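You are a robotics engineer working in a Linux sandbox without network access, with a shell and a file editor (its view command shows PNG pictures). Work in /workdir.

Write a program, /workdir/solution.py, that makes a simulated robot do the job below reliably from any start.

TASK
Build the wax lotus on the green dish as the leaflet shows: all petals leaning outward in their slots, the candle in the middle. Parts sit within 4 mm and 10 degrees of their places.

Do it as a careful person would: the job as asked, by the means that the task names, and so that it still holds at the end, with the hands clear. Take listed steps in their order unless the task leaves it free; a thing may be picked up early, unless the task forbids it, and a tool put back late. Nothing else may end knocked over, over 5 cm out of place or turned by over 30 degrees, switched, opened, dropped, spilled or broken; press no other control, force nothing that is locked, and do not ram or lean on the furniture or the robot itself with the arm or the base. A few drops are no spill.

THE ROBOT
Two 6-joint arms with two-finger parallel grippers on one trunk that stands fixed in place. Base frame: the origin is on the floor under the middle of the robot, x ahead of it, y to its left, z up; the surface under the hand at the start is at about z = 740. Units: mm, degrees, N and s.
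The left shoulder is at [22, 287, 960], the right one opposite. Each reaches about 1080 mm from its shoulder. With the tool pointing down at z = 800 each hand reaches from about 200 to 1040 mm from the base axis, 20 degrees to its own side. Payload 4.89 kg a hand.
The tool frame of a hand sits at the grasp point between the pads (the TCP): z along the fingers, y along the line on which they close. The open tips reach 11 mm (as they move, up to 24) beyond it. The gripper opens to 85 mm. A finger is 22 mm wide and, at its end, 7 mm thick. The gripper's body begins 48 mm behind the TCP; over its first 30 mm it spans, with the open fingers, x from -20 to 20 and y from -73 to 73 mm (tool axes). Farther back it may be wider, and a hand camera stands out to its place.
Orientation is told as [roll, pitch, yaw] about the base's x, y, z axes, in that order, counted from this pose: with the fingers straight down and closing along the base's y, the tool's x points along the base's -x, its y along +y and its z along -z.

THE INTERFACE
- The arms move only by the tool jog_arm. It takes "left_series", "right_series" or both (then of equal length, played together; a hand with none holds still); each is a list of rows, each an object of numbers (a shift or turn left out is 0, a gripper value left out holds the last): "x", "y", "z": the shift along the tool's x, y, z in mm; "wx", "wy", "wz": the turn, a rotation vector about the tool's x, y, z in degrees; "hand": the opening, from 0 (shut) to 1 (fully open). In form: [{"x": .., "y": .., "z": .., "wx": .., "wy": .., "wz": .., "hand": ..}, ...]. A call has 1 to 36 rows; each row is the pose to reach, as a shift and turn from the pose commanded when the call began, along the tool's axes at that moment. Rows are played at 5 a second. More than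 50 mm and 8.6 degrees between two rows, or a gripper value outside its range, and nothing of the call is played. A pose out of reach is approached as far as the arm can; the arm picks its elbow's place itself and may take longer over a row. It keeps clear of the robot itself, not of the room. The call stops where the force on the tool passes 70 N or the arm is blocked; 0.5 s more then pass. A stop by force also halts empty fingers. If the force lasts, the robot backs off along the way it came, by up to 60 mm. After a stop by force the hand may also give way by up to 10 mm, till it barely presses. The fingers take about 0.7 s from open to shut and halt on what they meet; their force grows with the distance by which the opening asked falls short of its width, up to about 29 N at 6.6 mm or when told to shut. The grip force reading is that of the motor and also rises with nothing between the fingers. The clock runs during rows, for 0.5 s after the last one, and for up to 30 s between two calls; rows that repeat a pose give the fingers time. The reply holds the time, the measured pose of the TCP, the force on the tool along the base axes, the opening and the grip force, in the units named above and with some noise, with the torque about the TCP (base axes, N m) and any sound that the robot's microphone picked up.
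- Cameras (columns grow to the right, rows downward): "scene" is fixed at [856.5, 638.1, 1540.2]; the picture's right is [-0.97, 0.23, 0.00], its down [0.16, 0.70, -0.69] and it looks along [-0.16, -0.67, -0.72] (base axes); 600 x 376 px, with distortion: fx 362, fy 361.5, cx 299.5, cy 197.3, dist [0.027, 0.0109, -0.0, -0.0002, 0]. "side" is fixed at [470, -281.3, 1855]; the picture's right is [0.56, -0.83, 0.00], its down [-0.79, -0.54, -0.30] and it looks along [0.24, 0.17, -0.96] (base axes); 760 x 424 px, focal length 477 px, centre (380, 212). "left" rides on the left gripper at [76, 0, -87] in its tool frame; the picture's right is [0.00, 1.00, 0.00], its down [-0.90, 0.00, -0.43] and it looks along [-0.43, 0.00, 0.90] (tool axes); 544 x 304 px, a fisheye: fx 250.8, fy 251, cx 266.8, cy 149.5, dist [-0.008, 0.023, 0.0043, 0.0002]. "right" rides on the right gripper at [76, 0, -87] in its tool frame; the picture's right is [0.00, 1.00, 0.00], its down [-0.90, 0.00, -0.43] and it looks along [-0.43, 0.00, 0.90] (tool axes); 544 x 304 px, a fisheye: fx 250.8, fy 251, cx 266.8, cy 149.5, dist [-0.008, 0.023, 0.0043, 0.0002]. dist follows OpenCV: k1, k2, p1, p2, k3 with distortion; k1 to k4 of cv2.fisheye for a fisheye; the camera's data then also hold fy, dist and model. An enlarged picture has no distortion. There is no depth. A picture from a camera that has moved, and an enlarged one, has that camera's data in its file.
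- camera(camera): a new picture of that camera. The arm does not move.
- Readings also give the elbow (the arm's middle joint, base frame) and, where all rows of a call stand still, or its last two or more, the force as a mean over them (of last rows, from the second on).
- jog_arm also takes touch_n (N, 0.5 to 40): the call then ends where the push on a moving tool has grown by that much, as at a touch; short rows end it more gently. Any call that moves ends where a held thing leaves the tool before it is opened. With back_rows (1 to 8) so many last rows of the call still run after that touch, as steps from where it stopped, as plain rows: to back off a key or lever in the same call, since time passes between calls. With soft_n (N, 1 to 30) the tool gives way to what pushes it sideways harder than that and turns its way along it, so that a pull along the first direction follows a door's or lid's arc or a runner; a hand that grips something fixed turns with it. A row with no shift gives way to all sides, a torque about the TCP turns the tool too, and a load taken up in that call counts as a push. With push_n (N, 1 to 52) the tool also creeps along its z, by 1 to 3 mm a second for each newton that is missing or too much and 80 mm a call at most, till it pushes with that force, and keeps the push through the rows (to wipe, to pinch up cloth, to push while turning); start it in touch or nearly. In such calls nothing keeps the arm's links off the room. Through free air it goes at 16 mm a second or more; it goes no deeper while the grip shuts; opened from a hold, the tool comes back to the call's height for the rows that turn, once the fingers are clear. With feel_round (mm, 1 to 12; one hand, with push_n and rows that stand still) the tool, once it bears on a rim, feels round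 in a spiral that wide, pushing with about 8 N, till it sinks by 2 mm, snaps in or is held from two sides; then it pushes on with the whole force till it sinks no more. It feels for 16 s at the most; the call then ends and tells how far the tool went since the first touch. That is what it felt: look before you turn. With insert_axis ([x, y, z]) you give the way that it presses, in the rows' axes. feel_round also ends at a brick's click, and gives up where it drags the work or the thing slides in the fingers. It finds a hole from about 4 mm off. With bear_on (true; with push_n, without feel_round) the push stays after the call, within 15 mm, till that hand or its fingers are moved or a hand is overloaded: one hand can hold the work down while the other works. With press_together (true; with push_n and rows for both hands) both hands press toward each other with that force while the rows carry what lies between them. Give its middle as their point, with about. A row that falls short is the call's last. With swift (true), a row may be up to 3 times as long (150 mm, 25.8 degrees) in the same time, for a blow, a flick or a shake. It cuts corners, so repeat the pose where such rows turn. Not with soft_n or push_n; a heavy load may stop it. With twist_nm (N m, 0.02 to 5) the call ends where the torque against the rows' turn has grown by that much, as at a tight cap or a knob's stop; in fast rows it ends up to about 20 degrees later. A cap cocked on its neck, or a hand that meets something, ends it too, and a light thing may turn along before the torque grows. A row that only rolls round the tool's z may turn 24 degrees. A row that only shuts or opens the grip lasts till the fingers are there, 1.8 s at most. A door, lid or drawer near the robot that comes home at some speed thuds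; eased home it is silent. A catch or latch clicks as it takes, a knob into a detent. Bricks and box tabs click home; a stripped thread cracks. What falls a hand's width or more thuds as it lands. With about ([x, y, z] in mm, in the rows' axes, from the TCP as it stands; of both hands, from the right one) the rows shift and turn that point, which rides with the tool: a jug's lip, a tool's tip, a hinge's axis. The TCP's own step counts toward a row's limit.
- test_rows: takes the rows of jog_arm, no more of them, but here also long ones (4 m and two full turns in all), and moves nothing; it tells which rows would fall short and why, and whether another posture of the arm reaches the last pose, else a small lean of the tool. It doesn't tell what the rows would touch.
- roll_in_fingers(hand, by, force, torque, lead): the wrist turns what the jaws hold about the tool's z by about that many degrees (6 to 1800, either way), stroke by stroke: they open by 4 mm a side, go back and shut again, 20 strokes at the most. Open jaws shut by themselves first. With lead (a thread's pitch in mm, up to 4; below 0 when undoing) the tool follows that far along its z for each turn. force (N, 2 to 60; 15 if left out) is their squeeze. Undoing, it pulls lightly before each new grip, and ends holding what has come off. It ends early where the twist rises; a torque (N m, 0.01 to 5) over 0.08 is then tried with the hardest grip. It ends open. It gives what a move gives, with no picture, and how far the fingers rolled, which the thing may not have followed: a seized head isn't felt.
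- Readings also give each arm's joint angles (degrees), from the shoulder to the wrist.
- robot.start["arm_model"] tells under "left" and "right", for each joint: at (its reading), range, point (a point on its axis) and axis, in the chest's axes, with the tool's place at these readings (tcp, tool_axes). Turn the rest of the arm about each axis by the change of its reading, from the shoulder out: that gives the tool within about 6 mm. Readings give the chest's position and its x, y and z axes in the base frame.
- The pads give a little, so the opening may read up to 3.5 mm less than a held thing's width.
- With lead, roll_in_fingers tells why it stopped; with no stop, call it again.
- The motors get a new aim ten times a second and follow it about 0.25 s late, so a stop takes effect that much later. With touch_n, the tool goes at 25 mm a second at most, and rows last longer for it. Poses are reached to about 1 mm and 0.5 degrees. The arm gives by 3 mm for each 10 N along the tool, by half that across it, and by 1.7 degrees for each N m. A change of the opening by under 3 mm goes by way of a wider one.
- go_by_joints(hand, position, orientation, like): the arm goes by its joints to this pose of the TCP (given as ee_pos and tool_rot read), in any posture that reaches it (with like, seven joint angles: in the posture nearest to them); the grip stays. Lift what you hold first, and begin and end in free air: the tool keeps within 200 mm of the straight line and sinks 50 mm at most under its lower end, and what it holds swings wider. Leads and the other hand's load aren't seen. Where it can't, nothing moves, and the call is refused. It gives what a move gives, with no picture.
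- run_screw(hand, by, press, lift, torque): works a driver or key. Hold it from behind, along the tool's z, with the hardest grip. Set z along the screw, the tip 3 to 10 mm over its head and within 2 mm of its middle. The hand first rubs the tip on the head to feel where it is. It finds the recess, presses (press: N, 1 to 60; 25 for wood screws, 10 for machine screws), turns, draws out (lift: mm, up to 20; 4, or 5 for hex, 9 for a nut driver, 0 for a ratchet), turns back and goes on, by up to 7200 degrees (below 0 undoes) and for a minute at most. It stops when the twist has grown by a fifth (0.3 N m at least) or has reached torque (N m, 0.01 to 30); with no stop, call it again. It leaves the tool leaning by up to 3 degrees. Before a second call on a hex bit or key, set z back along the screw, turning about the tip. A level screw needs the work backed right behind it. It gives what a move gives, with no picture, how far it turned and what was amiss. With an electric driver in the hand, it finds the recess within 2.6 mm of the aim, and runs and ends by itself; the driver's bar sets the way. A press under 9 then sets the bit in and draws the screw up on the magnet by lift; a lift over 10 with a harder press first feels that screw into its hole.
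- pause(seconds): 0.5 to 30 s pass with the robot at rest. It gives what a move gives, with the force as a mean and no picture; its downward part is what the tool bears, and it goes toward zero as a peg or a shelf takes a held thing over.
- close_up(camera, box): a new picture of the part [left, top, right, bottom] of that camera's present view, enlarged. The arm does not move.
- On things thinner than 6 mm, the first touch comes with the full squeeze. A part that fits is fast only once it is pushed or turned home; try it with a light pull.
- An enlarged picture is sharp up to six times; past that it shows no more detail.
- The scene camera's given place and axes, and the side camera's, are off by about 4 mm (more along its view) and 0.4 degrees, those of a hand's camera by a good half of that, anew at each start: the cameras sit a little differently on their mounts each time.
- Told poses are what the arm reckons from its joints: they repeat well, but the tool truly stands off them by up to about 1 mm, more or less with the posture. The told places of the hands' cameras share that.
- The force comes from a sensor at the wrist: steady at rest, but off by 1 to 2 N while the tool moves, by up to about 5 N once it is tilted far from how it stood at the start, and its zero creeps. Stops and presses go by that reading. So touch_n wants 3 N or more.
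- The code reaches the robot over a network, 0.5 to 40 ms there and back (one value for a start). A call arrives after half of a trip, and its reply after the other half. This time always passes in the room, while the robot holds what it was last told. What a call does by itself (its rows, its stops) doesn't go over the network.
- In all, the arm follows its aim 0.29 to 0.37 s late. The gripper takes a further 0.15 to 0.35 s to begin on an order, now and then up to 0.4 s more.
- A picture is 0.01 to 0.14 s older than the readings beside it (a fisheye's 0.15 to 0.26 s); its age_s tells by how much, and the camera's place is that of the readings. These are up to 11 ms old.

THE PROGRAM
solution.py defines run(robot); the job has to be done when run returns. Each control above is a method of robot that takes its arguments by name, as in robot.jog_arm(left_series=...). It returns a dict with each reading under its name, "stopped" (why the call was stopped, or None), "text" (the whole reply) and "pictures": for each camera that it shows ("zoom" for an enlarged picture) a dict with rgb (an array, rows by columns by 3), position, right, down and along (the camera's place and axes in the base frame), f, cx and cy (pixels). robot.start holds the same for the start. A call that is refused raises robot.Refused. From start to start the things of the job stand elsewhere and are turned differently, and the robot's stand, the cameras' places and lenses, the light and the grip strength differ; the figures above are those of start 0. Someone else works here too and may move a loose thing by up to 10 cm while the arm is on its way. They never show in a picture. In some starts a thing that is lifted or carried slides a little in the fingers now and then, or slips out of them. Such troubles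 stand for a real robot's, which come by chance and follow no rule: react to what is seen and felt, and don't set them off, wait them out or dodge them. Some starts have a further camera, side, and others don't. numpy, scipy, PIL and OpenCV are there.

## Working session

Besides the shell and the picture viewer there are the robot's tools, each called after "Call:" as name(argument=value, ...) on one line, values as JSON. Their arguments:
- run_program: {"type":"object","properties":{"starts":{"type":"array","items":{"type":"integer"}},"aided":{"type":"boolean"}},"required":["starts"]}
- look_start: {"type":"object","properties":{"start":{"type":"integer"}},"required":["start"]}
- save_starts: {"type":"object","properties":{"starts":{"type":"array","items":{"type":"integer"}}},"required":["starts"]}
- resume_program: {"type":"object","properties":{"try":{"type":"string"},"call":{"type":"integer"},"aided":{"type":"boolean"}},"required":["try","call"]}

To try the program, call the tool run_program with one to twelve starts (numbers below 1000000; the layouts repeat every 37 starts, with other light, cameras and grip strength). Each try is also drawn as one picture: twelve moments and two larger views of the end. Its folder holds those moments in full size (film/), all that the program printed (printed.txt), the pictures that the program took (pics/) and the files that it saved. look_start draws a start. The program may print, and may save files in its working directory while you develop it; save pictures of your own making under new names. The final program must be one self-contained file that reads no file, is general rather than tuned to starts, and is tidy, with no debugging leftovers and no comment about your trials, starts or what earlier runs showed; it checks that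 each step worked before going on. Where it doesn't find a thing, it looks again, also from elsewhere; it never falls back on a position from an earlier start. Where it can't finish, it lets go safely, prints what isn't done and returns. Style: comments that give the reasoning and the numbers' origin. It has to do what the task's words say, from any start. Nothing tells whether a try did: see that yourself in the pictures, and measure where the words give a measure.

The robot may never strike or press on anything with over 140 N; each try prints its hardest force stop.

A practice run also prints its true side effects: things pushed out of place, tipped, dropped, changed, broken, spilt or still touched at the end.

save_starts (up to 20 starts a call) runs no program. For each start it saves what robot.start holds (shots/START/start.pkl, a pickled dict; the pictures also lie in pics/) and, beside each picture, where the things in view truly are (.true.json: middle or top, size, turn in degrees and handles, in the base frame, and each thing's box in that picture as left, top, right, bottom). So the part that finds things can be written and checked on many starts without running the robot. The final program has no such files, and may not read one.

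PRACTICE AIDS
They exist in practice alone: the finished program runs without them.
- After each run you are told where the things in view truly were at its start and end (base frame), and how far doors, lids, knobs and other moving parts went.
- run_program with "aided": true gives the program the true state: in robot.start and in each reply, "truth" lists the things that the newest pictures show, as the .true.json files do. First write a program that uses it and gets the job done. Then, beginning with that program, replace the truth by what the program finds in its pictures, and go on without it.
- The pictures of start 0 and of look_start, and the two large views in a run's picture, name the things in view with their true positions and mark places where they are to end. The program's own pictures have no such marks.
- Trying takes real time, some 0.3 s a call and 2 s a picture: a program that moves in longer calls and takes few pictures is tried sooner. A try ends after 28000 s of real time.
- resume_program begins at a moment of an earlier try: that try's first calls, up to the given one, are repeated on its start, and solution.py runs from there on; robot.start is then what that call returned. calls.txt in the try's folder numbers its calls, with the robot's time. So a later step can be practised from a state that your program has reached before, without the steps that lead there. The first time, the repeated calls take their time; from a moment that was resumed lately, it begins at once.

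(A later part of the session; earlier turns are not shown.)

```bash
cd /workdir; ls; cat build.sh; wc -l src/*.py solution.py; ls runs | tail -20
```

```text
build.sh
pics
runs
shots
solution.py
src
src_014
start0
tmp
#!/bin/sh
# ./build.sh [extra python line]  -> debug build;  ./build.sh final -> clean build
cd /workdir
if [ "$1" = final ]; then cat src/head.py src/kin.py src/hand.py src/cam.py src/shapes.py src/dish.py src/find.py src/plan.py src/job.py | grep -v '# DEBUG' > solution.py
else cat src/head.py src/kin.py src/hand.py src/cam.py src/shapes.py src/dish.py src/find.py src/plan.py src/job.py src/debug.py > solution.py; echo "$1" >> solution.py; fi
python -c "import ast;ast.parse(open('solution.py').read())" && wc -l solution.py
    64 src/base.py
   173 src/cam.py
    71 src/debug.py
   127 src/dish.py
    17 src/ex1.py
    20 src/ex2.py
    54 src/ex3.py
    33 src/ex4.py
    29 src/ex5.py
    27 src/ex6.py
    53 src/ex7.py
    25 src/ex8.py
    28 src/exlib.py
    53 src/exp_ins.py
   359 src/find.py
    54 src/hand.py
    12 src/head.py
   777 src/job.py
   187 src/kin.py
   406 src/plan.py
   129 src/shapes.py
  2296 solution.py
  4994 total
017_start17
017_start19
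017_start2
017_start4
017_start5
017_start6
017_start9
018_start0
018_start1
018_start17
018_start19
018_start4
019_start10
019_start11
019_start12
019_start13
019_start15
019_start18
019_start7
019_start8
```

```bash
cd /workdir; for s in 7 8 10 11; do echo "=== $s"; python tmp/ep.py 019_start$s | cut -c1-200 | head -50; done
```

```text
=== 7
c94 layi Fp.98v38 (594,-24,748) R edges 0.00 t2/60 [edges 0 w44] H.82v40 put4 srch7651 Fr.97v44 (696,200,786) L edges 0.01 t3/0 [edges 1 w50] H.90v46 S2:0.00 fl439/473 H.91v48 d12.4 H.84v49 in(-0.4,0.
c267 layi Fr.96v91 (921,-13,752) R collar 2.03 t9/40 [collar 1 w16] H.93v93 put2 srch1651 Fr.94v97 (521,125,752) L edges 1.48 t22/20 [edges 0 w50] H.94v99 S7:0.56 fl177/204 H.88v101 d12.4 H.90v102 in(
c580 Fw.90v187 (896,-417,744) R collar 4.67 t0/80 T-0.3 [collar 0 w15] H.47v189 SNone:inf M0.61 H.75v190 [tip 1 w6] H.65v193 S3:0.09 fl98/173 H.52v196 d-3.0 d-3.1 d-2.9 d-2.8 d-3.0 show  H.66v197 S3:0
c645 layi Fw.84v203 (911,-263,744) R ends 3.43 t0/79 T-0.6 [ends 1 w68] H.83v205 put2 rack 0.84 [-0. -0.1 -0. ] srch0011 Fw.90v209 (519,-86,744) R edges 3.97 t0/80 T-0.2 [edges 1 w32] H.79v211 SNone:i
=== 8
c47 layi Fp.96v22 (678,-224,748) R collar 2.80 t9/60 [collar 1 w16] H.68v24 put4 srch8651 Fr.95v28 (562,-133,752) L edges 0.74 t22/20 [edges 1 w50] H.90v30 S0:0.30 fl251/282 H.88v32 d12.4 H.88v33 in(-
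c255 layi Fr.94v87 (870,121,753) R side 4.17 t30/76 [side 1 w4] H.74v89 put4 rack 0.85 [-0.3 -0.5 -0. ] srch2651
c277 layi Fr.00v93 !the red part is not where it was
c450 layi Fp.95v148 (706,-315,754) R collar 4.69 t21/61 T13.2 !the grasp on the pink part failed
c504 layi Fp.97v165 (726,-450,749) R collar 3.94 t30/40 T-0.7 [collar 1 w16] H.59v167 put5 rack 0.87 [-0.6 -0. -0. ] srch0151 Fp.98v171 (469,-214,748) R edges 3.02 t32/30 T-0.2 [edges 1 w44] H.91v173 
=== 10
c47 layi Fw.89v22 (862,-19,744) L ends 3.89 t0/79 T-0.3 [ends 1 w68] H.78v24 put3 srch8651
c69 layi Fw.89v28 (628,65,744) R edges 0.05 t0/80 T0.2 [edges 0 w32] H.76v30 put2 rack 0.88 [ 0.5 -0.1 -0. ] srch8651 Fr.95v34 (882,97,752) L edges 0.74 t22/20 [edges 0 w50] H.94v36 S0:0.31 fl234/270 
c114 layi Fp.97v41 (614,-87,748) R edges 0.00 t2/60 [edges 0 w44] H.78v43 put3 srch7651 Fr.97v47 (791,200,786) L edges 0.02 t3/0 [edges 1 w50] H.90v49 S2:0.00 fl435/482 H.91v51 d12.6 H.85v52 in(0.2,0.
c407 Fp.97v129 (613,-359,748) L edges 3.35 t32/30 !the grasp on the pink part failed
c491 layi Fp.97v158 (786,-235,749) R collar 4.80 t8/61 [collar 1 w17] !STOP stopped in row 7 (right hand): the held thing left the tool; !the pink part has left the fingers
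c547 layi Fp.97v175 (677,-168,759) R collar 4.20 t15/52 [collar 1 w17] H.62v177(3mm 11deg) put4 rack 0.83 [-0.3 0.1 -0. ] srch0151 Fp.94v181 (518,152,748) R edges 4.36 t2/60 [edges 0 w44] H.81v183 SNo
c767 push Fw.64v245 push [ 852. -211.9 755.6] [ 899.9 -229.4 777.4] [-45.1 16.4 0. ] pushed -0.45 [0.2 0.1 0.3] [ 854.2 -213.2 777. ] rack 0.76 [ 0.5 0.1 -0. ] rack 0.62 [-3. -0. -0.] srch0011
c782 push Fw.64v250 push [ 816.5 -201.8 747.9] [ 822.8 -242.4 765.4] [-16.4 45.1 0. ] T-0.2 pushed 22.04 [-0.3 0.4 0.4] [ 814.2 -218.3 766. ] rack 0.80 [-0.3 -0.2 -0. ] rack 0.66 [-0. -0.2 -0. ] srch0
c797 push Fw.71v255 push [ 801.7 -195. 749.7] [ 793.7 -223.3 765.4] [ 0. 46. 0.] T-0.1 pushed 27.10 [-0.5 -0.3 0.5] [ 794.2 -204.6 765.8] rack 0.75 [ 0.1 0.1 -0. ] rack 0.63 [ 0.3 -0.4 -0. ] srch0011 
=== 11
c47 layi Fc.93v22 (802,-109,783) R top 0.01 t0/0 [top 1 w22] H.75v24 put5 srch8651
c67 layi Fw.91v28 (781,-130,745) L collar 2.19 t3/80 [collar 1 w15] H.55v30(18mm 38deg) put6 rack 0.83 [-0.2 -2.9 -0. ] srch8651
c89 layi Fw.93v34 (902,61,744) L edges 0.06 t0/80 T0.5 [edges 0 w32] H.64v36 put3 srch8651 Fr.90v40 (763,176,759) L edges 2.35 t28/21 [edges 0 w50] H.92v42 S0:0.30 fl263/304 H.94v44 d12.7 H.91v45 in(-
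c282 layi Fr.90v94 (1057,270,752) L collar 2.87 t20/52 [collar 2 w16] H.69v96 put4 srch1651 Fr.93v100 (520,96,752) R edges 1.48 t22/20 [edges 1 w50] H.93v102 S3:0.51 fl169/206 H.93v104 d12.4 H.87v105 
c468 layi Fp.97v152 (773,-330,760) R side 2.77 t23/100 [side 1 w4] H.85v154 put3 rack 0.84 [-0.6 3.2 -0. ] srch0251
c489 layi Fp.10v158 !the pink part is not where it was
c579 Fw.94v187 (825,-420,744) R collar 4.18 t0/80 T0.1 [collar 0 w15] H.80v189 SNone:inf M0.17 H.76v190 [edges 1 w32] H.60v193 S2:0.06 fl157/218 H.71v196 d5.9 d13.8 H.64v197 in(0.4,1.1,-14.0) seat.74v
c689 push Fw.84v223 push [ 905.2 -124.2 744.3] [892.4 -77.3 765.4] [ 16.4 -45.1 0. ] T-0.3 pushed -0.58 [ 1.4 0.6 -0.3] [ 908.6 -122.7 764.5] rack 0.75 [-0.2 0.5 -0. ] srch0011
c705 push Fw.79v228 push [ 908.6 -156.8 744.3] [ 905.9 -118.5 765.4] [ 8. -45.3 0. ] T-0.4 pushed -0.01 [1. 0.8 0.2] [ 914.4 -163.6 765.1] rack 0.72 [-0.4 -0.4 -0. ] srch0011
c720 push Fw.79v233 push [ 906. -194.7 746.5] [ 902.3 -149.5 765.4] [ 16.4 -45.1 0. ] T-0.4 pushed 0.57 [0.3 0.5 0. ] [ 918.7 -194.4 765.1] rack 0.77 [-0.5 0. -0. ] srch0011
c735 push Fw.77v238 push [ 904.4 -222.7 747.6] [ 904.6 -178. 765.4] [ 8.3 -47.3 0. ] T-0.5 pushed 0.23 [ 1.3 0.9 -0.7] [ 912.3 -225.3 765. ] rack 0.95 [-0.5 0.9 -0. ] rack 0.72 [-0.3 -0.1 -0. ] srch00
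c750 push Fw.83v243 push [ 907.2 -256.2 745.7] [ 900. -213.1 765.4] [ 16.4 -45.1 0. ] T-0.4 pushed -0.33 [ 0.7 0.7 -0.5] [ 916.5 -258.4 765.2] rack 0.78 [ 0. 0.1 -0. ] srch0011
c765 push Fw.82v248 push [ 907.1 -288.2 746.7] [ 902.4 -320.2 765.4] [24. 41.6 0. ] T-0.4 pushed 29.30 [ 1.2 -0.1 -0.6] [ 911.7 -303.9 763.9] rack 0.84 [-0.1 -0.2 -0. ] srch0011
c780 push Fw.89v253 push [ 912.7 -274.2 745.8] [ 906.2 -233. 765.4] [ 16.4 -45.1 0. ] T-0.5 pushed 37.34 [1.7 0. 0.4] [ 909.9 -243.3 763.7] rack 0.86 [ 0. 0.5 -0. ] srch0011
c795 layi Fw.90v258 (913,-278,744) R collar 1.51 t0/80 T-0.3 [collar 0 w15] H.86v260 put3 rack 0.84 [ 0.4 -1.3 -0. ] srch0011 Fw.92v264 (550,-146,744) L edges 3.97 t0/80 T0.1 [edges 1 w32] H.63v266 SN
```

```bash
cd /workdir; cat src/head.py src/kin.py src/hand.py src/cam.py
```

```text
import copy
import functools
import heapq
import itertools
import math

import cv2
import numpy as np
from scipy.sparse import csr_matrix
from scipy.spatial import ConvexHull, cKDTree
from scipy.spatial.transform import Rotation

# ---------------------------------------------------------------- geometry helpers
UP = np.array([0., 0., 1.])
DOWN = np.diag([-1., 1., -1.])      # the tool's axes at roll = pitch = yaw = 0


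def unit(v):
    return np.asarray(v, float) / np.linalg.norm(v)


def cross(a, b):
    return np.array([a[1] * b[2] - a[2] * b[1], a[2] * b[0] - a[0] * b[2], a[0] * b[1] - a[1] * b[0]])


def turn(vector):
    """Rotation matrix of a rotation vector given in degrees."""
    return cv2.Rodrigues(np.radians(np.asarray(vector, float)))[0]


def turn_of(R):
    return Rotation.from_matrix(R).as_rotvec(degrees=True)


def rot_x(a):
    return turn([a, 0, 0])


def rot_y(a):
    return turn([0, a, 0])


def rot_z(a):
    return turn([0, 0, a])


def angle(a, b):
    return math.degrees(math.acos(max(-1., min(1., float(unit(a) @ unit(b))))))


class Pose:
    """A rigid placement. pose @ pose chains, pose(points) maps points."""

    def __init__(self, R=None, p=(0, 0, 0)):
        self.R = np.eye(3) if R is None else np.asarray(R, float)
        self.p = np.asarray(p, float)

    def __matmul__(self, other):
        return Pose(self.R @ other.R, self.R @ other.p + self.p)

    def __call__(self, points):
        return np.asarray(points, float) @ self.R.T + self.p

    def inv(self):
        return Pose(self.R.T, -self.R.T @ self.p)

    def shifted(self, d):
        return Pose(self.R, self.p + d)

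    def backed(self, d):
        """The same pose, d mm back along its own z."""
        return self.shifted(-d * self.R[:, 2])

    def gap(self, other):
        return np.linalg.norm(self.p - other.p), np.linalg.norm(turn_of(self.R.T @ other.R))


# ---------------------------------------------------------------- the arms
# Link lengths as they follow from the joint points in robot.start["arm_model"].
UPPER, FORE, SIDEWAYS, WRIST, TOOL = 425., 392., 134., 100., 242.
ROLL_LIMIT = 171.                   # the last joint stops at 175 degrees
SPAN = 809.                         # from shoulder to wrist; at 817 mm the elbow is stretched


def tip_reach(width):
    """How far the finger tips stand beyond the TCP: they swing on 57 mm links, from 11 mm to 24 mm."""
    return 11 + 0.935 * (math.sqrt(57.15 ** 2 - (width / 2 - 4.9) ** 2) - 43.)


class Arm:
    """One arm: its kinematics, and moves given in the base frame."""

    def __init__(self, robot, side):
        self.robot, self.side = robot, side
        self.sign = 1 if side == 'right' else -1
        self.base = np.array(robot.start['chest position']) + robot.start['arm_model'][side]['point'][0]
        self.offset = np.zeros(3)                       # added to told places, so that both arms agree on the dish
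        self.read(robot.start)
        self.aim = self.pose
        self.opening = 85.

    def read(self, reply):
        get = lambda name: reply[f'{self.side}_{name}']
        R = Rotation.from_euler('xyz', get('tool_rot'), degrees=True).as_matrix() @ DOWN
        self.pose = Pose(R, get('ee_pos') + self.offset)
        self.width, self.force = get('width'), np.array(get('ft_force'))
        self.reply = reply

    def wrist_axes(self, p, z):
        """For a TCP and tool direction: the wrist's centre, the arm plane's normal, the wrist's cross axis."""
        centre = p - TOOL * z
        d = centre - self.base
        pan = math.atan2(d[1], d[0]) - math.asin(self.sign * SIDEWAYS / max(math.hypot(d[0], d[1]), 2 * SIDEWAYS))
        normal = np.array([-math.sin(pan), math.cos(pan), 0.])
        return centre, normal, unit(cross(z, normal))

    def roll(self, pose):
        """The last joint's angle, counted about the tool's z."""
        axis = self.wrist_axes(pose.p, pose.R[:, 2])[2]
        return math.degrees(math.atan2(axis @ pose.R[:, 1], -axis @ pose.R[:, 0]))

    def pose_of(self, p, z, roll):
        x = -self.wrist_axes(p, z)[2]
        return Pose(np.c_[x, cross(z, x), z] @ rot_z(roll), p)

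    def joints(self, pose):
        """Elbow, two wrist points and wrist centre for a pose, or None where the arm cannot stand so."""
        z = pose.R[:, 2]
        centre, normal, axis = self.wrist_axes(pose.p, z)
        ahead = cross(normal, UP)
        wrist = centre - WRIST * axis
        r, h = (wrist - self.base) @ ahead, wrist[2] - self.base[2]
        span = math.hypot(r, h)
        # Stay off the stretched elbow, the folded elbow, the lined-up wrist and the roll's stop.
        if not 260 < span < SPAN or abs(z @ normal) > 0.88 or abs(self.roll(pose)) > ROLL_LIMIT:
            return None
        lift = math.atan2(h, r) + math.acos((span ** 2 + UPPER ** 2 - FORE ** 2) / (2 * span * UPPER))
        elbow = self.base + UPPER * (math.cos(lift) * ahead + math.sin(lift) * UP) + 7 * self.sign * normal
        return elbow, wrist - 127 * self.sign * normal, wrist, centre

    def eased(self, pose, about=None):
        """The pose, leaning outward (about the TCP, or a point) as far as it takes to reach it: a degree gains 4 mm."""
        pivot = Pose(p=pose.p if about is None else about)
        for _ in range(5):
            centre, normal, axis = self.wrist_axes(pose.p, pose.R[:, 2])
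            way = centre - WRIST * axis - self.base
            excess = np.linalg.norm(way - (way @ normal) * normal) - (SPAN - 0.3)
            if excess < 0.2:
                break
            pose = pivot @ Pose(turn(-normal * min(excess / 4, 6))) @ pivot.inv() @ pose
        return pose

    def line(self, a, b, step=45., spin=8.):
        """Poses from a to b: the TCP goes straight and the roll never passes its stop."""
        roll_a, roll_b = self.roll(a), self.roll(b)
        gap, turned = a.gap(b)
        n = max(1, math.ceil(gap / step), math.ceil(max(turned, abs(roll_b - roll_a) * 0.8) / spin))
        while True:
            poses = [a] + [self.pose_of(a.p + (b.p - a.p) * t, unit(a.R[:, 2] * (1 - t) + b.R[:, 2] * t),
                                        roll_a + (roll_b - roll_a) * t) for t in np.arange(1, n) / n] + [b]
            poses = [self.eased(pose) for pose in poses]
            if max(u.gap(v)[1] for u, v in zip(poses, poses[1:])) <= spin + 0.3:
                return poses[1:]
            n = math.ceil(n * 1.15)

    def play(self, poses, opening=None, **options):
        """Play poses as rows. Returns why it stopped, or None."""
        if opening is not None:
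            self.opening = opening
        while poses:
            rows = []
            for pose in poses[:36]:
                step = self.aim.inv() @ pose
                spin = turn_of(step.R)
                if np.linalg.norm(spin) > 165:      # a rotation vector flips at 180 degrees
                    break
                rows.append(dict(zip(('x', 'y', 'z', 'wx', 'wy', 'wz'), map(float, np.r_[step.p, spin]))))
                if opening is not None:
                    rows[-1]['hand'] = min(1., opening / 85.)
            reply = self.robot.jog_arm(**{self.side + '_series': rows}, **options)
            self.read(reply)
            self.aim, poses = poses[len(rows) - 1], poses[len(rows):]
            off, turned = self.aim.gap(self.pose)
            if reply['stopped'] or off > 12 or turned > 5:
                self.aim = self.pose
                return reply['stopped'] or 'fell short'
        # Rows count from the robot's own aim, which creeps from call to call; at rest the reading tells it.
        self.aim = self.pose
        return None

    def move(self, *goals, opening=None, step=45., spin=8., rest=2, **options):
        poses = [self.aim]
        for goal in goals:
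            if max(goal.gap(poses[-1])) > 0.01 or goal is goals[-1]:
                poses += self.line(poses[-1], goal, step, spin)
        return self.play(poses[1:] + poses[-1:] * rest, opening, **options)

    def grip(self, opening):
        self.play([self.aim] * 3, opening)


@functools.lru_cache(maxsize=None)
def hand_boxes(opening, shut=None):
    """Boxes around the gripper in its tool frame, measured in pictures: their middles and half sizes.

    With shut, they hold all that the fingers sweep between the two widths. The first eight are the fingers."""
    shut = opening if shut is None else shut
    h, g, t, u = opening / 2, shut / 2, tip_reach(shut), tip_reach(opening)
    fingers = [(11, g, h + 7, u - 38, t),                       # pad
               (8, g + 6, h + 13.5, u - 38, t - 4),             # the bar behind it
               (13.5, g + 1, h + 17, u - 50, t - 31),
               (13.5, g + 4, h + 30, u - 56, t - 40),           # knuckle
               (19.5, min(g + 1, max(12, g - 12)), h + 36 - h / 9, u - 62, t - 46),       # links
               (19.5, 0, 58 + h / 3, -95, t - 60)]
    boxes = [(-x, x, *sorted((side * y0, side * y1)), z0, z1) for x, y0, y1, z0, z1 in fingers for side in (1, -1)]
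    boxes += [(-32, 32, -44, 44, -100, -62), (-42, 42, -42, 42, -190, -95),     # body and flange
              (40, 102, -24, 24, -128, -78), (-85, -35, -25, 25, -130, -80)]    # camera, and the box opposite
    boxes = np.array(boxes, float).reshape(-1, 3, 2)
    return boxes.mean(2), np.ptp(boxes, axis=2) / 2


def box_gap(points, middles, halves):
    """The least distance from points to boxes; below zero for a point inside one."""
    if not len(points):
        return 99.
    d = abs(points.T - middles[:, :, None]) - halves[:, :, None]
    return float((np.linalg.norm(np.maximum(d, 0), axis=1) + np.minimum(d.max(1), 0)).min())


@functools.lru_cache(maxsize=None)
def hand_balls(opening):
    """Balls (x, y, z, radius) around all of the gripper but its fingers."""
    h, t = opening / 2, tip_reach(opening)
    links = [(0, side * y, z, r) for side in (1, -1)
             for y, z, r in ((h + 8, t - 62, 22), (h + 23 - h / 9, t - 60, 22), (38 + h / 3, -72, 27))]
    return np.array(links + [(0, 0, -95, 48), (0, 0, -135, 48), (0, 0, -185, 48), (80, 0, -102, 33), (-60, 0, -105, 36)])


def arm_balls(arm, pose, opening):
    """Balls around the arm and the gripper's body, or None where the arm cannot stand so."""
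    joints = arm.joints(pose)
    if joints is None:
        return None
    elbow, end, wrist, centre = joints
    hand = hand_balls(round(opening))
    # The wrist's housings are 80 mm thick and stand out by 58 mm; the elbow's is 120 mm thick.
    links = [(*(elbow + (end - elbow) * t), 72 if t == 0 else 48) for t in (0, .2, .4, .6, .8)]
    links += [(*end, 60), (*(end + wrist) / 2, 48), (*wrist, 60), (*(wrist + centre) / 2, 48), (*centre, 60)]
    return np.r_[np.c_[pose(hand[:, :3]), hand[:, 3]], links]


def ball_gap(a, b):
    return (np.linalg.norm(a[:, None, :3] - b[:, :3], axis=2) - a[:, 3:] - b[:, 3]).min()


# ---------------------------------------------------------------- pictures
TABLE = 740.
# The hand camera in the tool frame: its axes are the picture's right, its down and the line of view.
CAMERA = Pose(np.array([[0, 1., 0], [-0.9023, 0, -0.4311], [-0.4311, 0, 0.9023]]).T, [76., 0, -87.])


def ramp(x, low, high):
    """0 at low, 1 at high."""
    return np.clip((x - low) / (high - low), 0, 1)


def blur(image, sigma):
    return cv2.GaussianBlur(image, (0, 0), sigma)


class View:
    """An enlarged (hence undistorted) picture with the place that it was taken from.

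    Colours are taken relative to the table's, which takes out exposure and colour cast.
    screens are the things that may stand in the way, each as a pose and the boxes around it."""

    def __init__(self, picture, table, tool, mount, screens):
        self.picture, self.table, self.screens = picture, table, screens
        # The place told with a picture stands up to 2 mm off the told tool pose, and it is the tool that must fit.
        self.told = tool @ CAMERA
        self.pose = self.mounted = self.told @ mount
        self.f, self.centre = picture['f'], np.array([picture['cx'], picture['cy']])
        self.size = np.array(picture['rgb'].shape[1::-1])
        self.maps, self.depths, self.flower = {}, None, []

    def colours(self, sigma=0.7):
        if sigma not in self.maps:
            self.maps[sigma] = blur(self.picture['rgb'].astype(np.float32), sigma) / np.float32(self.table)
        return self.maps[sigma]

    def share(self, kind):
        """Per pixel, from 0 to 1: how much it looks like this material (red and blue are logs of R/G and B/G)."""
        if kind not in self.maps:
            r, bright, b = cv2.split(np.log(self.colours(1.2 if kind == 'bluish' else 0.7) + 0.03))
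            red, blue = r - bright, b - bright
            tests = {'red': lambda: (ramp(red, 0.36, 0.52), ramp(blue, -0.2, -0.05)),
                     'pink': lambda: (ramp(red, 0.08, 0.2), ramp(red, 0.6, 0.48), ramp(blue, -0.1, -0.02)),
                     'green': lambda: (ramp(red, -0.06, -0.16), ramp(blue, 0.15, 0.05)),
                     'wood': lambda: (ramp(red, 0.05, 0.13), ramp(blue, -0.07, -0.17), ramp(red + blue / 3, 0, 0.05)),
                     'candle': lambda: (ramp(blue, -0.15, -0.35), ramp(red, -0.05, 0), ramp(red + blue / 3, 0.05, 0)),
                     'bluish': lambda: (ramp(self.pallor(red, blue, bright), 0.012, 0.036), ramp(red, -0.07, -0.03),
                                        ramp(red, 0.12, 0.07), ramp(bright, -0.65, -0.45)),
                     # Lit from the side, white wax has the table's colour; it then stands out on all else only.
                     'pale': lambda: (np.maximum(self.share('bluish'), 0.6), ramp(red, -0.08, -0.04),
                                      ramp(red, 0.2, 0.13), ramp(blue, -0.24, -0.16), ramp(bright, -1.3, -0.9)),
                     'white': lambda: (np.maximum(self.share('bluish'), self.pale_on_flower()),)}
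            self.maps[kind] = np.minimum.reduce(tests[kind]())
        return self.maps[kind]

    def pale_on_flower(self):
        """What is pale 4 mm or more inside the flower's outline cannot be the table."""
        if not self.flower:
            return np.float32(0)
        outline = np.uint8(np.any([thing.mask(self, 0) for thing in self.flower], 0))
        size = 2 * round(4 * self.scale(self.flower[0].middle)) + 1
        return cv2.erode(outline, np.ones((size, size))) * ramp(self.share('pale'), 0, 0.6)

    def pallor(self, red, blue, bright):
        """White wax and paper are 0.045 bluer than the table next to them, whose own tint drifts as much."""
        small = [cv2.resize(image, (68, 68), interpolation=cv2.INTER_AREA) for image in (red, blue, bright)]
        grey = (abs(small[0]) < 0.06) & (abs(small[1]) < 0.07) & (small[2] > -0.5)
        sigma, plain = min(12, 4 * self.scale(self.lift(self.centre, TABLE)) + 1), grey
        for _ in range(4):
            tint = blur(plain * small[1], sigma) / (blur(np.float32(plain), sigma) + 0.02)
            plain = grey & (abs(small[1] - tint + 0.008) < 0.018)
        return blue - cv2.resize(tint, tuple(self.size))

    def project(self, points):
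        local = (points - self.pose.p) @ self.pose.R
        return local[..., :2] / np.maximum(local[..., 2:], 1.) * self.f + self.centre

    def rays(self, pixels):
        flat = (np.asarray(pixels, float) - self.centre) / self.f
        return np.concatenate([flat, np.ones_like(flat[..., :1])], -1) @ self.pose.R.T

    def lift(self, pixels, height):
        """Where the rays of these pixels meet a level plane."""
        rays = self.rays(pixels)
        return self.pose.p + rays * (height - self.pose.p[2]) / np.minimum(rays[..., 2:], -0.01)

    def meet(self, pixels):
        """Where the rays of these pixels meet a part that lies on the table or on the things behind it."""
        depths = (self.lift(pixels, TABLE + 15) - self.pose.p) @ self.pose.R[:, 2]
        if self.depths is not None:
            depths = np.minimum(depths, self.depths[tuple(np.int32(pixels / self.cell).T)] - 4)
        return self.pose.p + self.rays(pixels) * depths[:, None]

    def scale(self, point):
        """Pixels per mm at a point."""
        return self.f / max((point - self.pose.p) @ self.pose.R[:, 2], 1.)

    def holds(self, pixels, margin=2):
        return ((pixels >= margin) & (pixels < self.size - 1 - margin)).all(-1)

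    def behind(self, things):
        """From now on these things hide what lies behind them; their nearest point counts in each 3 mm cell."""
        points = np.concatenate([thing.cloud for thing in things] + [np.zeros((0, 3))])
        points = points[self.holds(self.project(points))]
        self.flower = [thing for thing in things if (thing.slot is not None or thing.kind == 'green')
                       and self.holds(self.project(thing.cloud)).any()]
        self.maps.pop('white', None)
        depths = (points - self.pose.p) @ self.pose.R[:, 2]
        self.cell = 3 * self.f / max(80., np.median(np.r_[depths, 200]))
        self.depths = np.full(np.int32(self.size / self.cell) + 1, np.inf)
        np.minimum.at(self.depths, tuple(np.int32(self.project(points) / self.cell).T), depths)
        return self

    def shows(self, points, margin=2):
        """Which points are in the picture and not behind a screen or a thing."""
        pixels = self.project(points)
        seen = self.holds(pixels, margin)
        if self.depths is not None:
            nearest = self.depths[tuple(np.int32(pixels[seen] / self.cell).T)]
            seen[seen] = (points[seen] - self.pose.p) @ self.pose.R[:, 2] < nearest + 3
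        for pose, (middles, halves) in self.screens:
            back = pose.inv()
            eye = back(self.pose.p)
            ways = np.float32(1 / (back(points[seen]) - eye + 1e-6)).T
            outside = (abs(eye - middles) > halves).any(1)      # leaves out the camera's own box
            mid, half = np.float32(middles - eye)[outside, :, None] * ways, np.float32(halves)[outside, :, None] * abs(ways)
            enter, leave = (mid - half).max(1), (mid + half).min(1)
            seen[seen] = ~((enter < leave) & (leave > 0) & (enter < 0.99)).any(0)
        return seen

    def sample(self, image, pixels):
        return cv2.remap(image, np.ascontiguousarray(pixels, np.float32), None, cv2.INTER_LINEAR,
                         borderMode=cv2.BORDER_REPLICATE)


def viewpoint(point, yaw, slant, distance, above=8.):
    """The tool pose whose camera sees a point from this far, slant degrees off the vertical.

    The point comes to lie `above` degrees over the picture's centre, clear of the fingers."""
    R = rot_z(yaw) @ rot_y(25.5 - above - slant) @ DOWN
    ray = rot_z(yaw) @ rot_y(-slant) @ -UP
    return Pose(R, point - ray * distance - R @ CAMERA.p)


def find_edges(view, kind, pixels, normals, reach, score):
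    """Search along each normal for the best edge. Returns its offset in pixels and its score.

    score rates each edge by the colour step across it and the material's share on its two sides."""
    pace = max(0.5, reach / 12)
    steps = np.arange(-math.ceil(reach / pace) - 5, math.ceil(reach / pace) + 6) * pace
    line = pixels[:, None] + normals[:, None] * steps[:, None]
    colours, share = view.sample(view.colours(), line), view.sample(view.share(kind), line)
    step = colours[:, 2:-6] - colours[:, 6:-2]
    size = np.linalg.norm(step, axis=-1)
    peak = (size[:, 1:-1] >= size[:, :-2]) & (size[:, 1:-1] > size[:, 2:])
    rating, offsets = peak * score(step[:, 1:-1], share[:, :-10], share[:, 10:]), steps[5:-5]
    rows, best = np.arange(len(pixels)), np.argmax(rating * (1 - 0.4 * (offsets / reach) ** 2), 1)
    a, b, c = (size[rows, best + k] for k in range(3))
    fine = np.clip(0.5 * (a - c) / np.minimum(a - 2 * b + c, -1e-6), -0.5, 0.5)
    return offsets[best] + fine * pace, rating[rows, best]


def solve(misses, spread, noise, start=None, rounds=4):
    """Robust least squares: misses(x) is good to `noise`, and x is expected within `spread` of zero."""
    x = np.zeros(len(spread)) if start is None else start
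    for k in range(rounds):
        miss = misses(x)
        if k == 0:
            slope = np.stack([(misses(x + step) - miss) / 0.01 for step in 0.01 * np.eye(len(x))], 1)
        weighted = slope.T / (noise ** 2 + miss ** 2)
        x = x - np.linalg.solve(weighted @ slope + np.diag(spread ** -2.), weighted @ miss + x / spread ** 2)
    return x
```

```bash
cd /workdir; cat src/shapes.py src/dish.py
```

```text
# ---------------------------------------------------------------- the things' shapes
# All sizes were measured in close pictures. A petal's frame: the origin is under its tab,
# x runs across the blade, y the way that it leans and z up the tab.
# Per kind of blade: half width, length of the spine, the spine's lean at the foot, its bend up to the tip.
BLADES = {'red': (25., 69.3, 48.3, 20.), 'pink': (22., 61.8, 32.5, 6.8), 'white': (16., 50.3, 19.5, -11.)}
CANDLE_RADIUS, CANDLE_HEIGHT = 11., 86.


def hull(vertices, pose=Pose()):
    """A convex piece: its vertices, and its triangles wound anticlockwise from outside."""
    vertices = pose(vertices)
    solid = ConvexHull(vertices)
    faces = solid.simplices.copy()
    a, b, c = (vertices[faces[:, k]] for k in range(3))
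    inward = (np.cross(b - a, c - a) * solid.equations[:, :3]).sum(1) < 0
    faces[inward] = faces[inward, ::-1]
    return vertices, faces


def block(a, b, low, high, bevel=0., pose=Pose()):
    return hull([[sx * (a - bevel * (k != 0)), sy * (b - bevel * (k != 1)), z + sz * bevel * (k != 2)]
                 for sx in (1, -1) for sy in (1, -1) for z, sz in ((low, 1), (high, -1))
                 for k in range(3 if bevel else 1)], pose)


def lathe(*profile):
    return hull([rot_z(bearing) @ [radius, 0, z] for radius, z in profile for bearing in range(0, 360, 12)])


def blade_surface(kind, s, u):
    """Points in the middle of a blade, at s (0 foot, 1 tip) and u (-1 to 1 across), and the spine's normal.

    The spine is an arc, the half width a power of a sine, and the blade is cupped by 0.31 of that."""
    width, length, lean, bend = BLADES[kind]
    s, u = np.broadcast_arrays(np.asarray(s, float), u)
    chord, slope = np.radians(lean + bend * s / 2), np.radians(lean + bend * s)
    along = length * s * np.sinc(bend * s / 360)
    normal = np.stack([0 * s, -np.cos(slope), np.sin(slope)], -1)
    end = np.where(s < 0.5, 5.1, 0.9)
    half = end + (width - end) * abs(np.sin(np.pi * s)) ** 0.82
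    spine = np.stack([half * u, 0.6 + along * np.sin(chord), 17.7 + along * np.cos(chord)], -1)
    return spine + (0.31 * half * u * u)[..., None] * normal, normal


def blade(kind):
    s = np.array([0, .07, .14, .22, .3, .38, .46, .54, .62, .7, .78, .85, .91, .96, 1])
    middle, normal = blade_surface(kind, s[:, None], np.linspace(-1, 1, 7))
    rings = np.concatenate([middle + normal, (middle - normal)[:, ::-1]], 1)        # 2 mm thick
    index = np.arange(rings.size // 3).reshape(len(s), 14)
    after = np.roll(index, -1, 1)
    quads = np.concatenate([np.stack([index[:-1], after[:-1], after[1:], index[1:]], -1).reshape(-1, 4),
                            [[j, 13 - j, 12 - j, j + 1] for j in range(6)],
                            [index[-1, [j, j + 1, 12 - j, 13 - j]] for j in range(6)]])
    return rings.reshape(-1, 3), np.concatenate([quads[:, [0, 1, 2]], quads[:, [0, 2, 3]]])


class Shape:
    """A triangle mesh, joined from closed pieces, with a cloud of points on it that lie about `pace` apart."""

    def __init__(self, pace, *pieces):
        self.vertices = np.concatenate([v for v, _ in pieces])
        firsts = np.cumsum([0] + [len(v) for v, _ in pieces])
        self.faces = np.concatenate([f + first for (_, f), first in zip(pieces, firsts)])
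        sides = np.sort(self.faces[:, [0, 1, 1, 2, 2, 0]].reshape(-1, 2), 1)
        order = np.lexsort(sides.T)
        self.edges, self.beside = sides[order[::2]], order.reshape(-1, 2) // 3
        corners = self.vertices[self.faces]
        normals = np.cross(corners[:, 1] - corners[:, 0], corners[:, 2] - corners[:, 0])
        normals /= np.linalg.norm(normals, axis=1)[:, None] + 1e-9
        creases = self.edges[np.prod(normals[self.beside], 1).sum(1) < 0.8]
        points = [np.linspace(a, b, int(2 * np.linalg.norm(a - b) / pace) + 2) for a, b in self.vertices[creases]]
        for triangle in corners:
            n = int(1.5 * np.ptp(triangle, axis=0).max() / pace) + 2
            i, j = np.triu_indices(n + 1)
            points.append(np.c_[i, j - i, n - j] / n @ triangle)
        points = np.concatenate(points)                 # the creases come first, so thinning keeps them
        self.cloud = points[np.unique(np.round(points / pace), axis=0, return_index=True)[1]]
        self.middle = self.cloud.mean(0)
        self.few = self.cloud[::max(1, len(self.cloud) // 70)]

    def silhouette(self, flat, size):
        """The mask of the shape in a picture of this size, from the vertices' places in it, and the near faces."""
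        a, b, c = (flat[self.faces[:, k]] for k in range(3))
        front = (b - a)[:, 0] * (c - a)[:, 1] < (b - a)[:, 1] * (c - a)[:, 0]
        mask = np.zeros(tuple(size[::-1]), np.uint8)
        for triangle in np.int32(np.clip(flat, -3e4, 3e4) * 16)[self.faces[front]]:
            cv2.fillConvexPoly(mask, triangle, 1, cv2.LINE_8, 4)
        return mask, front

    def outline(self, flat, pace):
        """About every `pace` along the silhouette's border: a point of the shape, and the outward normal."""
        low, zoom = flat.min(0), 280 / np.ptp(flat, axis=0).max()
        mask, front = self.silhouette((flat - low) * zoom + 10, (300, 300))
        edges = self.edges[front[self.beside[:, 0]] != front[self.beside[:, 1]]]
        runs = flat[edges[:, 1]] - flat[edges[:, 0]]
        lengths = np.linalg.norm(runs, axis=1) + 1e-9
        ends = np.cumsum(lengths)
        marks = np.arange(pace / 2, ends[-1], pace)
        k = np.searchsorted(ends, marks)
        t = ((ends[k] - marks) / lengths[k])[:, None]
        spots, normals = flat[edges[k, 1]] - t * runs[k], runs[k, ::-1] * [1, -1] / lengths[k, None]
        # Of the folds, only those with the shape on just one side belong to the border.
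        left, right = (mask[tuple(np.int32((spots - low) * zoom + 10.5 + d * normals).T[::-1])] for d in (-2, 2))
        points = self.vertices[edges[k, 1]] * (1 - t) + self.vertices[edges[k, 0]] * t
        return points[left != right], (normals * np.where(left, 1, -1)[:, None])[left != right]

    def stencils(self):
        """4200 turns of the shape, some 15 degrees apart, and a matrix that rates them all on a Patch."""
        turns, rows, cells, weights = [], [], [], []
        for k in range(140):                            # a golden-angle spiral of lines of view
            base = rot_y(math.degrees(math.acos(1 - (2 * k + 1) / 140))) @ rot_z(137.508 * k)
            flat = ((self.vertices - self.middle) @ base.T)[:, :2]
            border = ((self.outline(flat, 3.5)[0] - self.middle) @ base.T)[:, :2]
            inner = np.argwhere(self.silhouette(flat + 60, (121, 121))[0][::5, ::5])[:, ::-1] * 5 - 60.
            layer = np.r_[np.zeros(len(border), int), np.ones(len(inner), int)]
            for spin in range(0, 360, 12):
                at = np.int32(np.r_[border, inner] @ rot_z(spin)[:2, :2].T / 1.5 + 40.5)
                rows.append(np.full(len(at), len(turns)))
                cells.append((layer * 81 + at[:, 1]) * 81 + at[:, 0])
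                turns.append(rot_z(spin) @ base)
        rows, cells = np.concatenate(rows), np.concatenate(cells)
        return turns, csr_matrix((np.ones(len(rows), np.float32), (rows, cells)), (len(turns), 2 * 81 * 81))


SHAPES = {kind: Shape(2.2, block(6, 2.4, 0, 14, 0.5), block(7.5, 3.4, 12.6, 22, 0.9), blade(kind)) for kind in BLADES}
SHAPES['candle'] = Shape(3., lathe((CANDLE_RADIUS, 0), (CANDLE_RADIUS, CANDLE_HEIGHT - 1.5), (5.5, CANDLE_HEIGHT + 1.5)))


# ---------------------------------------------------------------- the dish
# Measured in close pictures. Per ring of slots: radius, height of the rims, first slot's bearing, count.
RINGS = {'red': (55., 25., 22.5, 8), 'pink': (39., 33., 30., 6), 'white': (24.5, 41., 0., 5)}
SLOT_OUT, SLOT_IN = (9.5, 5.6), (7.5, 3.55)         # half width and half depth of a slot's rim
SOCKET_OUT, SOCKET_IN, SOCKET_TOP = 15.55, 11.2, 47.5
DISH_RADIUS = 81.6


def slots_of(kind):
    """Each slot's mouth in the dish's frame, with y pointing outward."""
    radius, height, first, count = RINGS[kind]
    return [Pose(rot_z(first + 360 * k / count - 90)) @ Pose(p=[0, radius, height]) for k in range(count)]


def rim_samples():
    """Points on the edges of all rims, each with the level direction that leads off the rim."""
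    points, outward = [], []
    for mouth in (slot for kind in RINGS for slot in slots_of(kind)):
        for (a, b), way in ((SLOT_OUT, 1), (SLOT_IN, -1)):
            for side in (1, -1):
                points += [mouth([t * a, side * b, 0]) for t in (-.7, -.25, .25, .7)]
                points += [mouth([side * a, t * b, 0]) for t in (-.45, .45)]
                outward += [mouth.R[:, 1] * side * way] * 4 + [mouth.R[:, 0] * side * way] * 2
    for radius, way in ((SOCKET_OUT, 1), (SOCKET_IN, -1)):
        for bearing in range(0, 360, 12):
            points.append(rot_z(bearing) @ [radius, 0, SOCKET_TOP])
            outward.append(rot_z(bearing) @ [way, 0, 0])
    return np.array(points), np.array(outward)


RIM_POINTS, RIM_OUTWARD = rim_samples()


def rim_score(step, inside, outside):
    """A rim's top is lit, and beside it lies a darker, green wall."""
    return np.maximum(step[..., 1], 0) * outside


def rim_edges(view, dish, reach_mm):
    """The rim samples found in a view: their index, where they were found, and the edge's normal."""
    points, outward = dish(RIM_POINTS), RIM_OUTWARD @ dish.R.T
    pixels = view.project(points)
    along = view.project(points + np.cross(outward, UP) * 0.1) - pixels
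    normals = along[:, ::-1] * [1, -1] / np.linalg.norm(along, axis=1)[:, None]
    normals *= np.sign(((view.project(points + outward * 0.1) - pixels) * normals).sum(1))[:, None]
    offsets, scores = find_edges(view, 'green', pixels, normals, max(2., reach_mm * view.scale(dish.p)), rim_score)
    found = np.nonzero((scores > 0.025) & view.shows(points, 4))[0]
    return found, (pixels + normals * offsets[:, None])[found], normals[found]


def plan_grid(middle, half_x, half_y, pace, height):
    """Points of a level grid; rows run along y and columns along x."""
    x, y = np.meshgrid(np.arange(-half_x, half_x + .1, pace), np.arange(-half_y, half_y + .1, pace))
    return np.stack([x + middle[0], y + middle[1], 0 * x + height], -1)


def search_dish(view, near, reach=30, petals=()):
    """The dish's pose to about 1 mm, by trying all turns of its pattern on plan views.

    petals are those that stand in it, with their poses in its own frame."""
    shade = np.log(view.colours()[..., 1] + 0.1)
    detail = np.tanh(6 * (shade - blur(shade, 2 * view.scale(near)))) * view.share('green')
    # A layer is an image, points of about one height, and their weights: 1 mm onto a rim is light, 1 mm off it dark.
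    rings = [RIM_POINTS[:, 2] == height for height in np.unique(RIM_POINTS[:, 2])]
    layers = [(detail, np.r_[(RIM_POINTS - RIM_OUTWARD)[ring], (RIM_POINTS + RIM_OUTWARD)[ring]],
               np.repeat([1, -1], ring.sum())) for ring in rings]
    for kind in {petal.kind for petal in petals} & set(RINGS):
        points = np.concatenate([petal.pose(petal.shape.few) for petal in petals if petal.kind == kind])
        layers.append((view.share(kind), points, 0.3))
    half = int(max(np.hypot(*points[:, :2].T).max() for _, points, _ in layers)) + 2
    plans = [view.sample(image, view.project(plan_grid(near, half + reach, half + reach, 1, TABLE + points[:, 2].mean())))
             for image, points, _ in layers]
    best = (-np.inf, None)
    for yaw in np.arange(-180, 180, 1.5):
        total = 0
        for plan, (_, points, weights) in zip(plans, layers):
            pattern, at = np.zeros((2 * half + 1,) * 2, np.float32), np.int32(points @ rot_z(yaw).T + half + 0.5)
            np.add.at(pattern, (at[:, 1], at[:, 0]), weights)
            total = total + cv2.matchTemplate(plan, pattern, cv2.TM_CCORR)
        _, score, _, (u, v) = cv2.minMaxLoc(total)
        if score > best[0]:
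            best = (score, Pose(rot_z(yaw), [near[0] + u - reach, near[1] + v - reach, TABLE]))
    return best[1]


def fit_dish(views, dish, reaches, spread=(30, 30, 0.7, 20), calibrate=False):
    """Refine the level dish's pose; with calibrate, the mount of the camera that took the views as well.

    spread tells how far the pose may be off in x, y, z and yaw.
    Returns the pose, the mount, and how many rim samples agree with them and how many are shown."""
    def unpack(x):
        pose = Pose(rot_z(x[3]) @ dish.R, np.r_[dish.p[:2], TABLE] + x[:3])
        if not calibrate:
            return pose, None
        mount = Pose(turn(x[7:10]), x[4:7])
        for view, slack in zip(views, x[10:].reshape(-1, 3)):
            view.pose = (view.told @ mount).shifted(slack)
        return pose, mount

    def misses(x):
        pose = unpack(x)[0]
        return np.concatenate([((view.project(pose(RIM_POINTS[found])) - pixels) * normals).sum(1) / view.scale(pose.p)
                               for view, (found, pixels, normals) in zip(views, edges)])

    # A mount is off by some 2 mm and 0.25 degrees, and each posture of the arm by some 0.4 mm.
    spread = np.array(list(spread) + ([2.2] * 3 + [0.25] * 3 + [0.4] * 3 * len(views) if calibrate else []))
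    x = 0 * spread
    for reach in reaches:
        edges = [rim_edges(view, unpack(x)[0], reach) for view in views]
        x = solve(misses, spread, reach / 2.5, x)
    pose, mount = unpack(x)
    return pose, mount, (abs(misses(x)) < 0.3).sum(), sum(view.shows(pose(RIM_POINTS), 4).sum() for view in views)


def green_spot(view):
    """The middle of the largest green patch at the dish's height, or None."""
    count, labels = cv2.connectedComponents(np.uint8(view.share('green') > 0.7))
    best = (5000., None)                            # the dish covers 20000 square mm, its prints 4000 at most
    for k in np.nonzero(np.bincount(labels.ravel())[1:] > 200)[0] + 1:
        points = view.lift(np.argwhere(labels == k)[:, ::-1], TABLE + 15)
        area = len(points) / view.scale(points.mean(0)) ** 2
        if area > best[0]:
            outline = cv2.convexHull(points[:, :2].astype(np.float32))
            best = (area, np.array([*cv2.minEnclosingCircle(outline)[0], TABLE]))
    return best[1]
```

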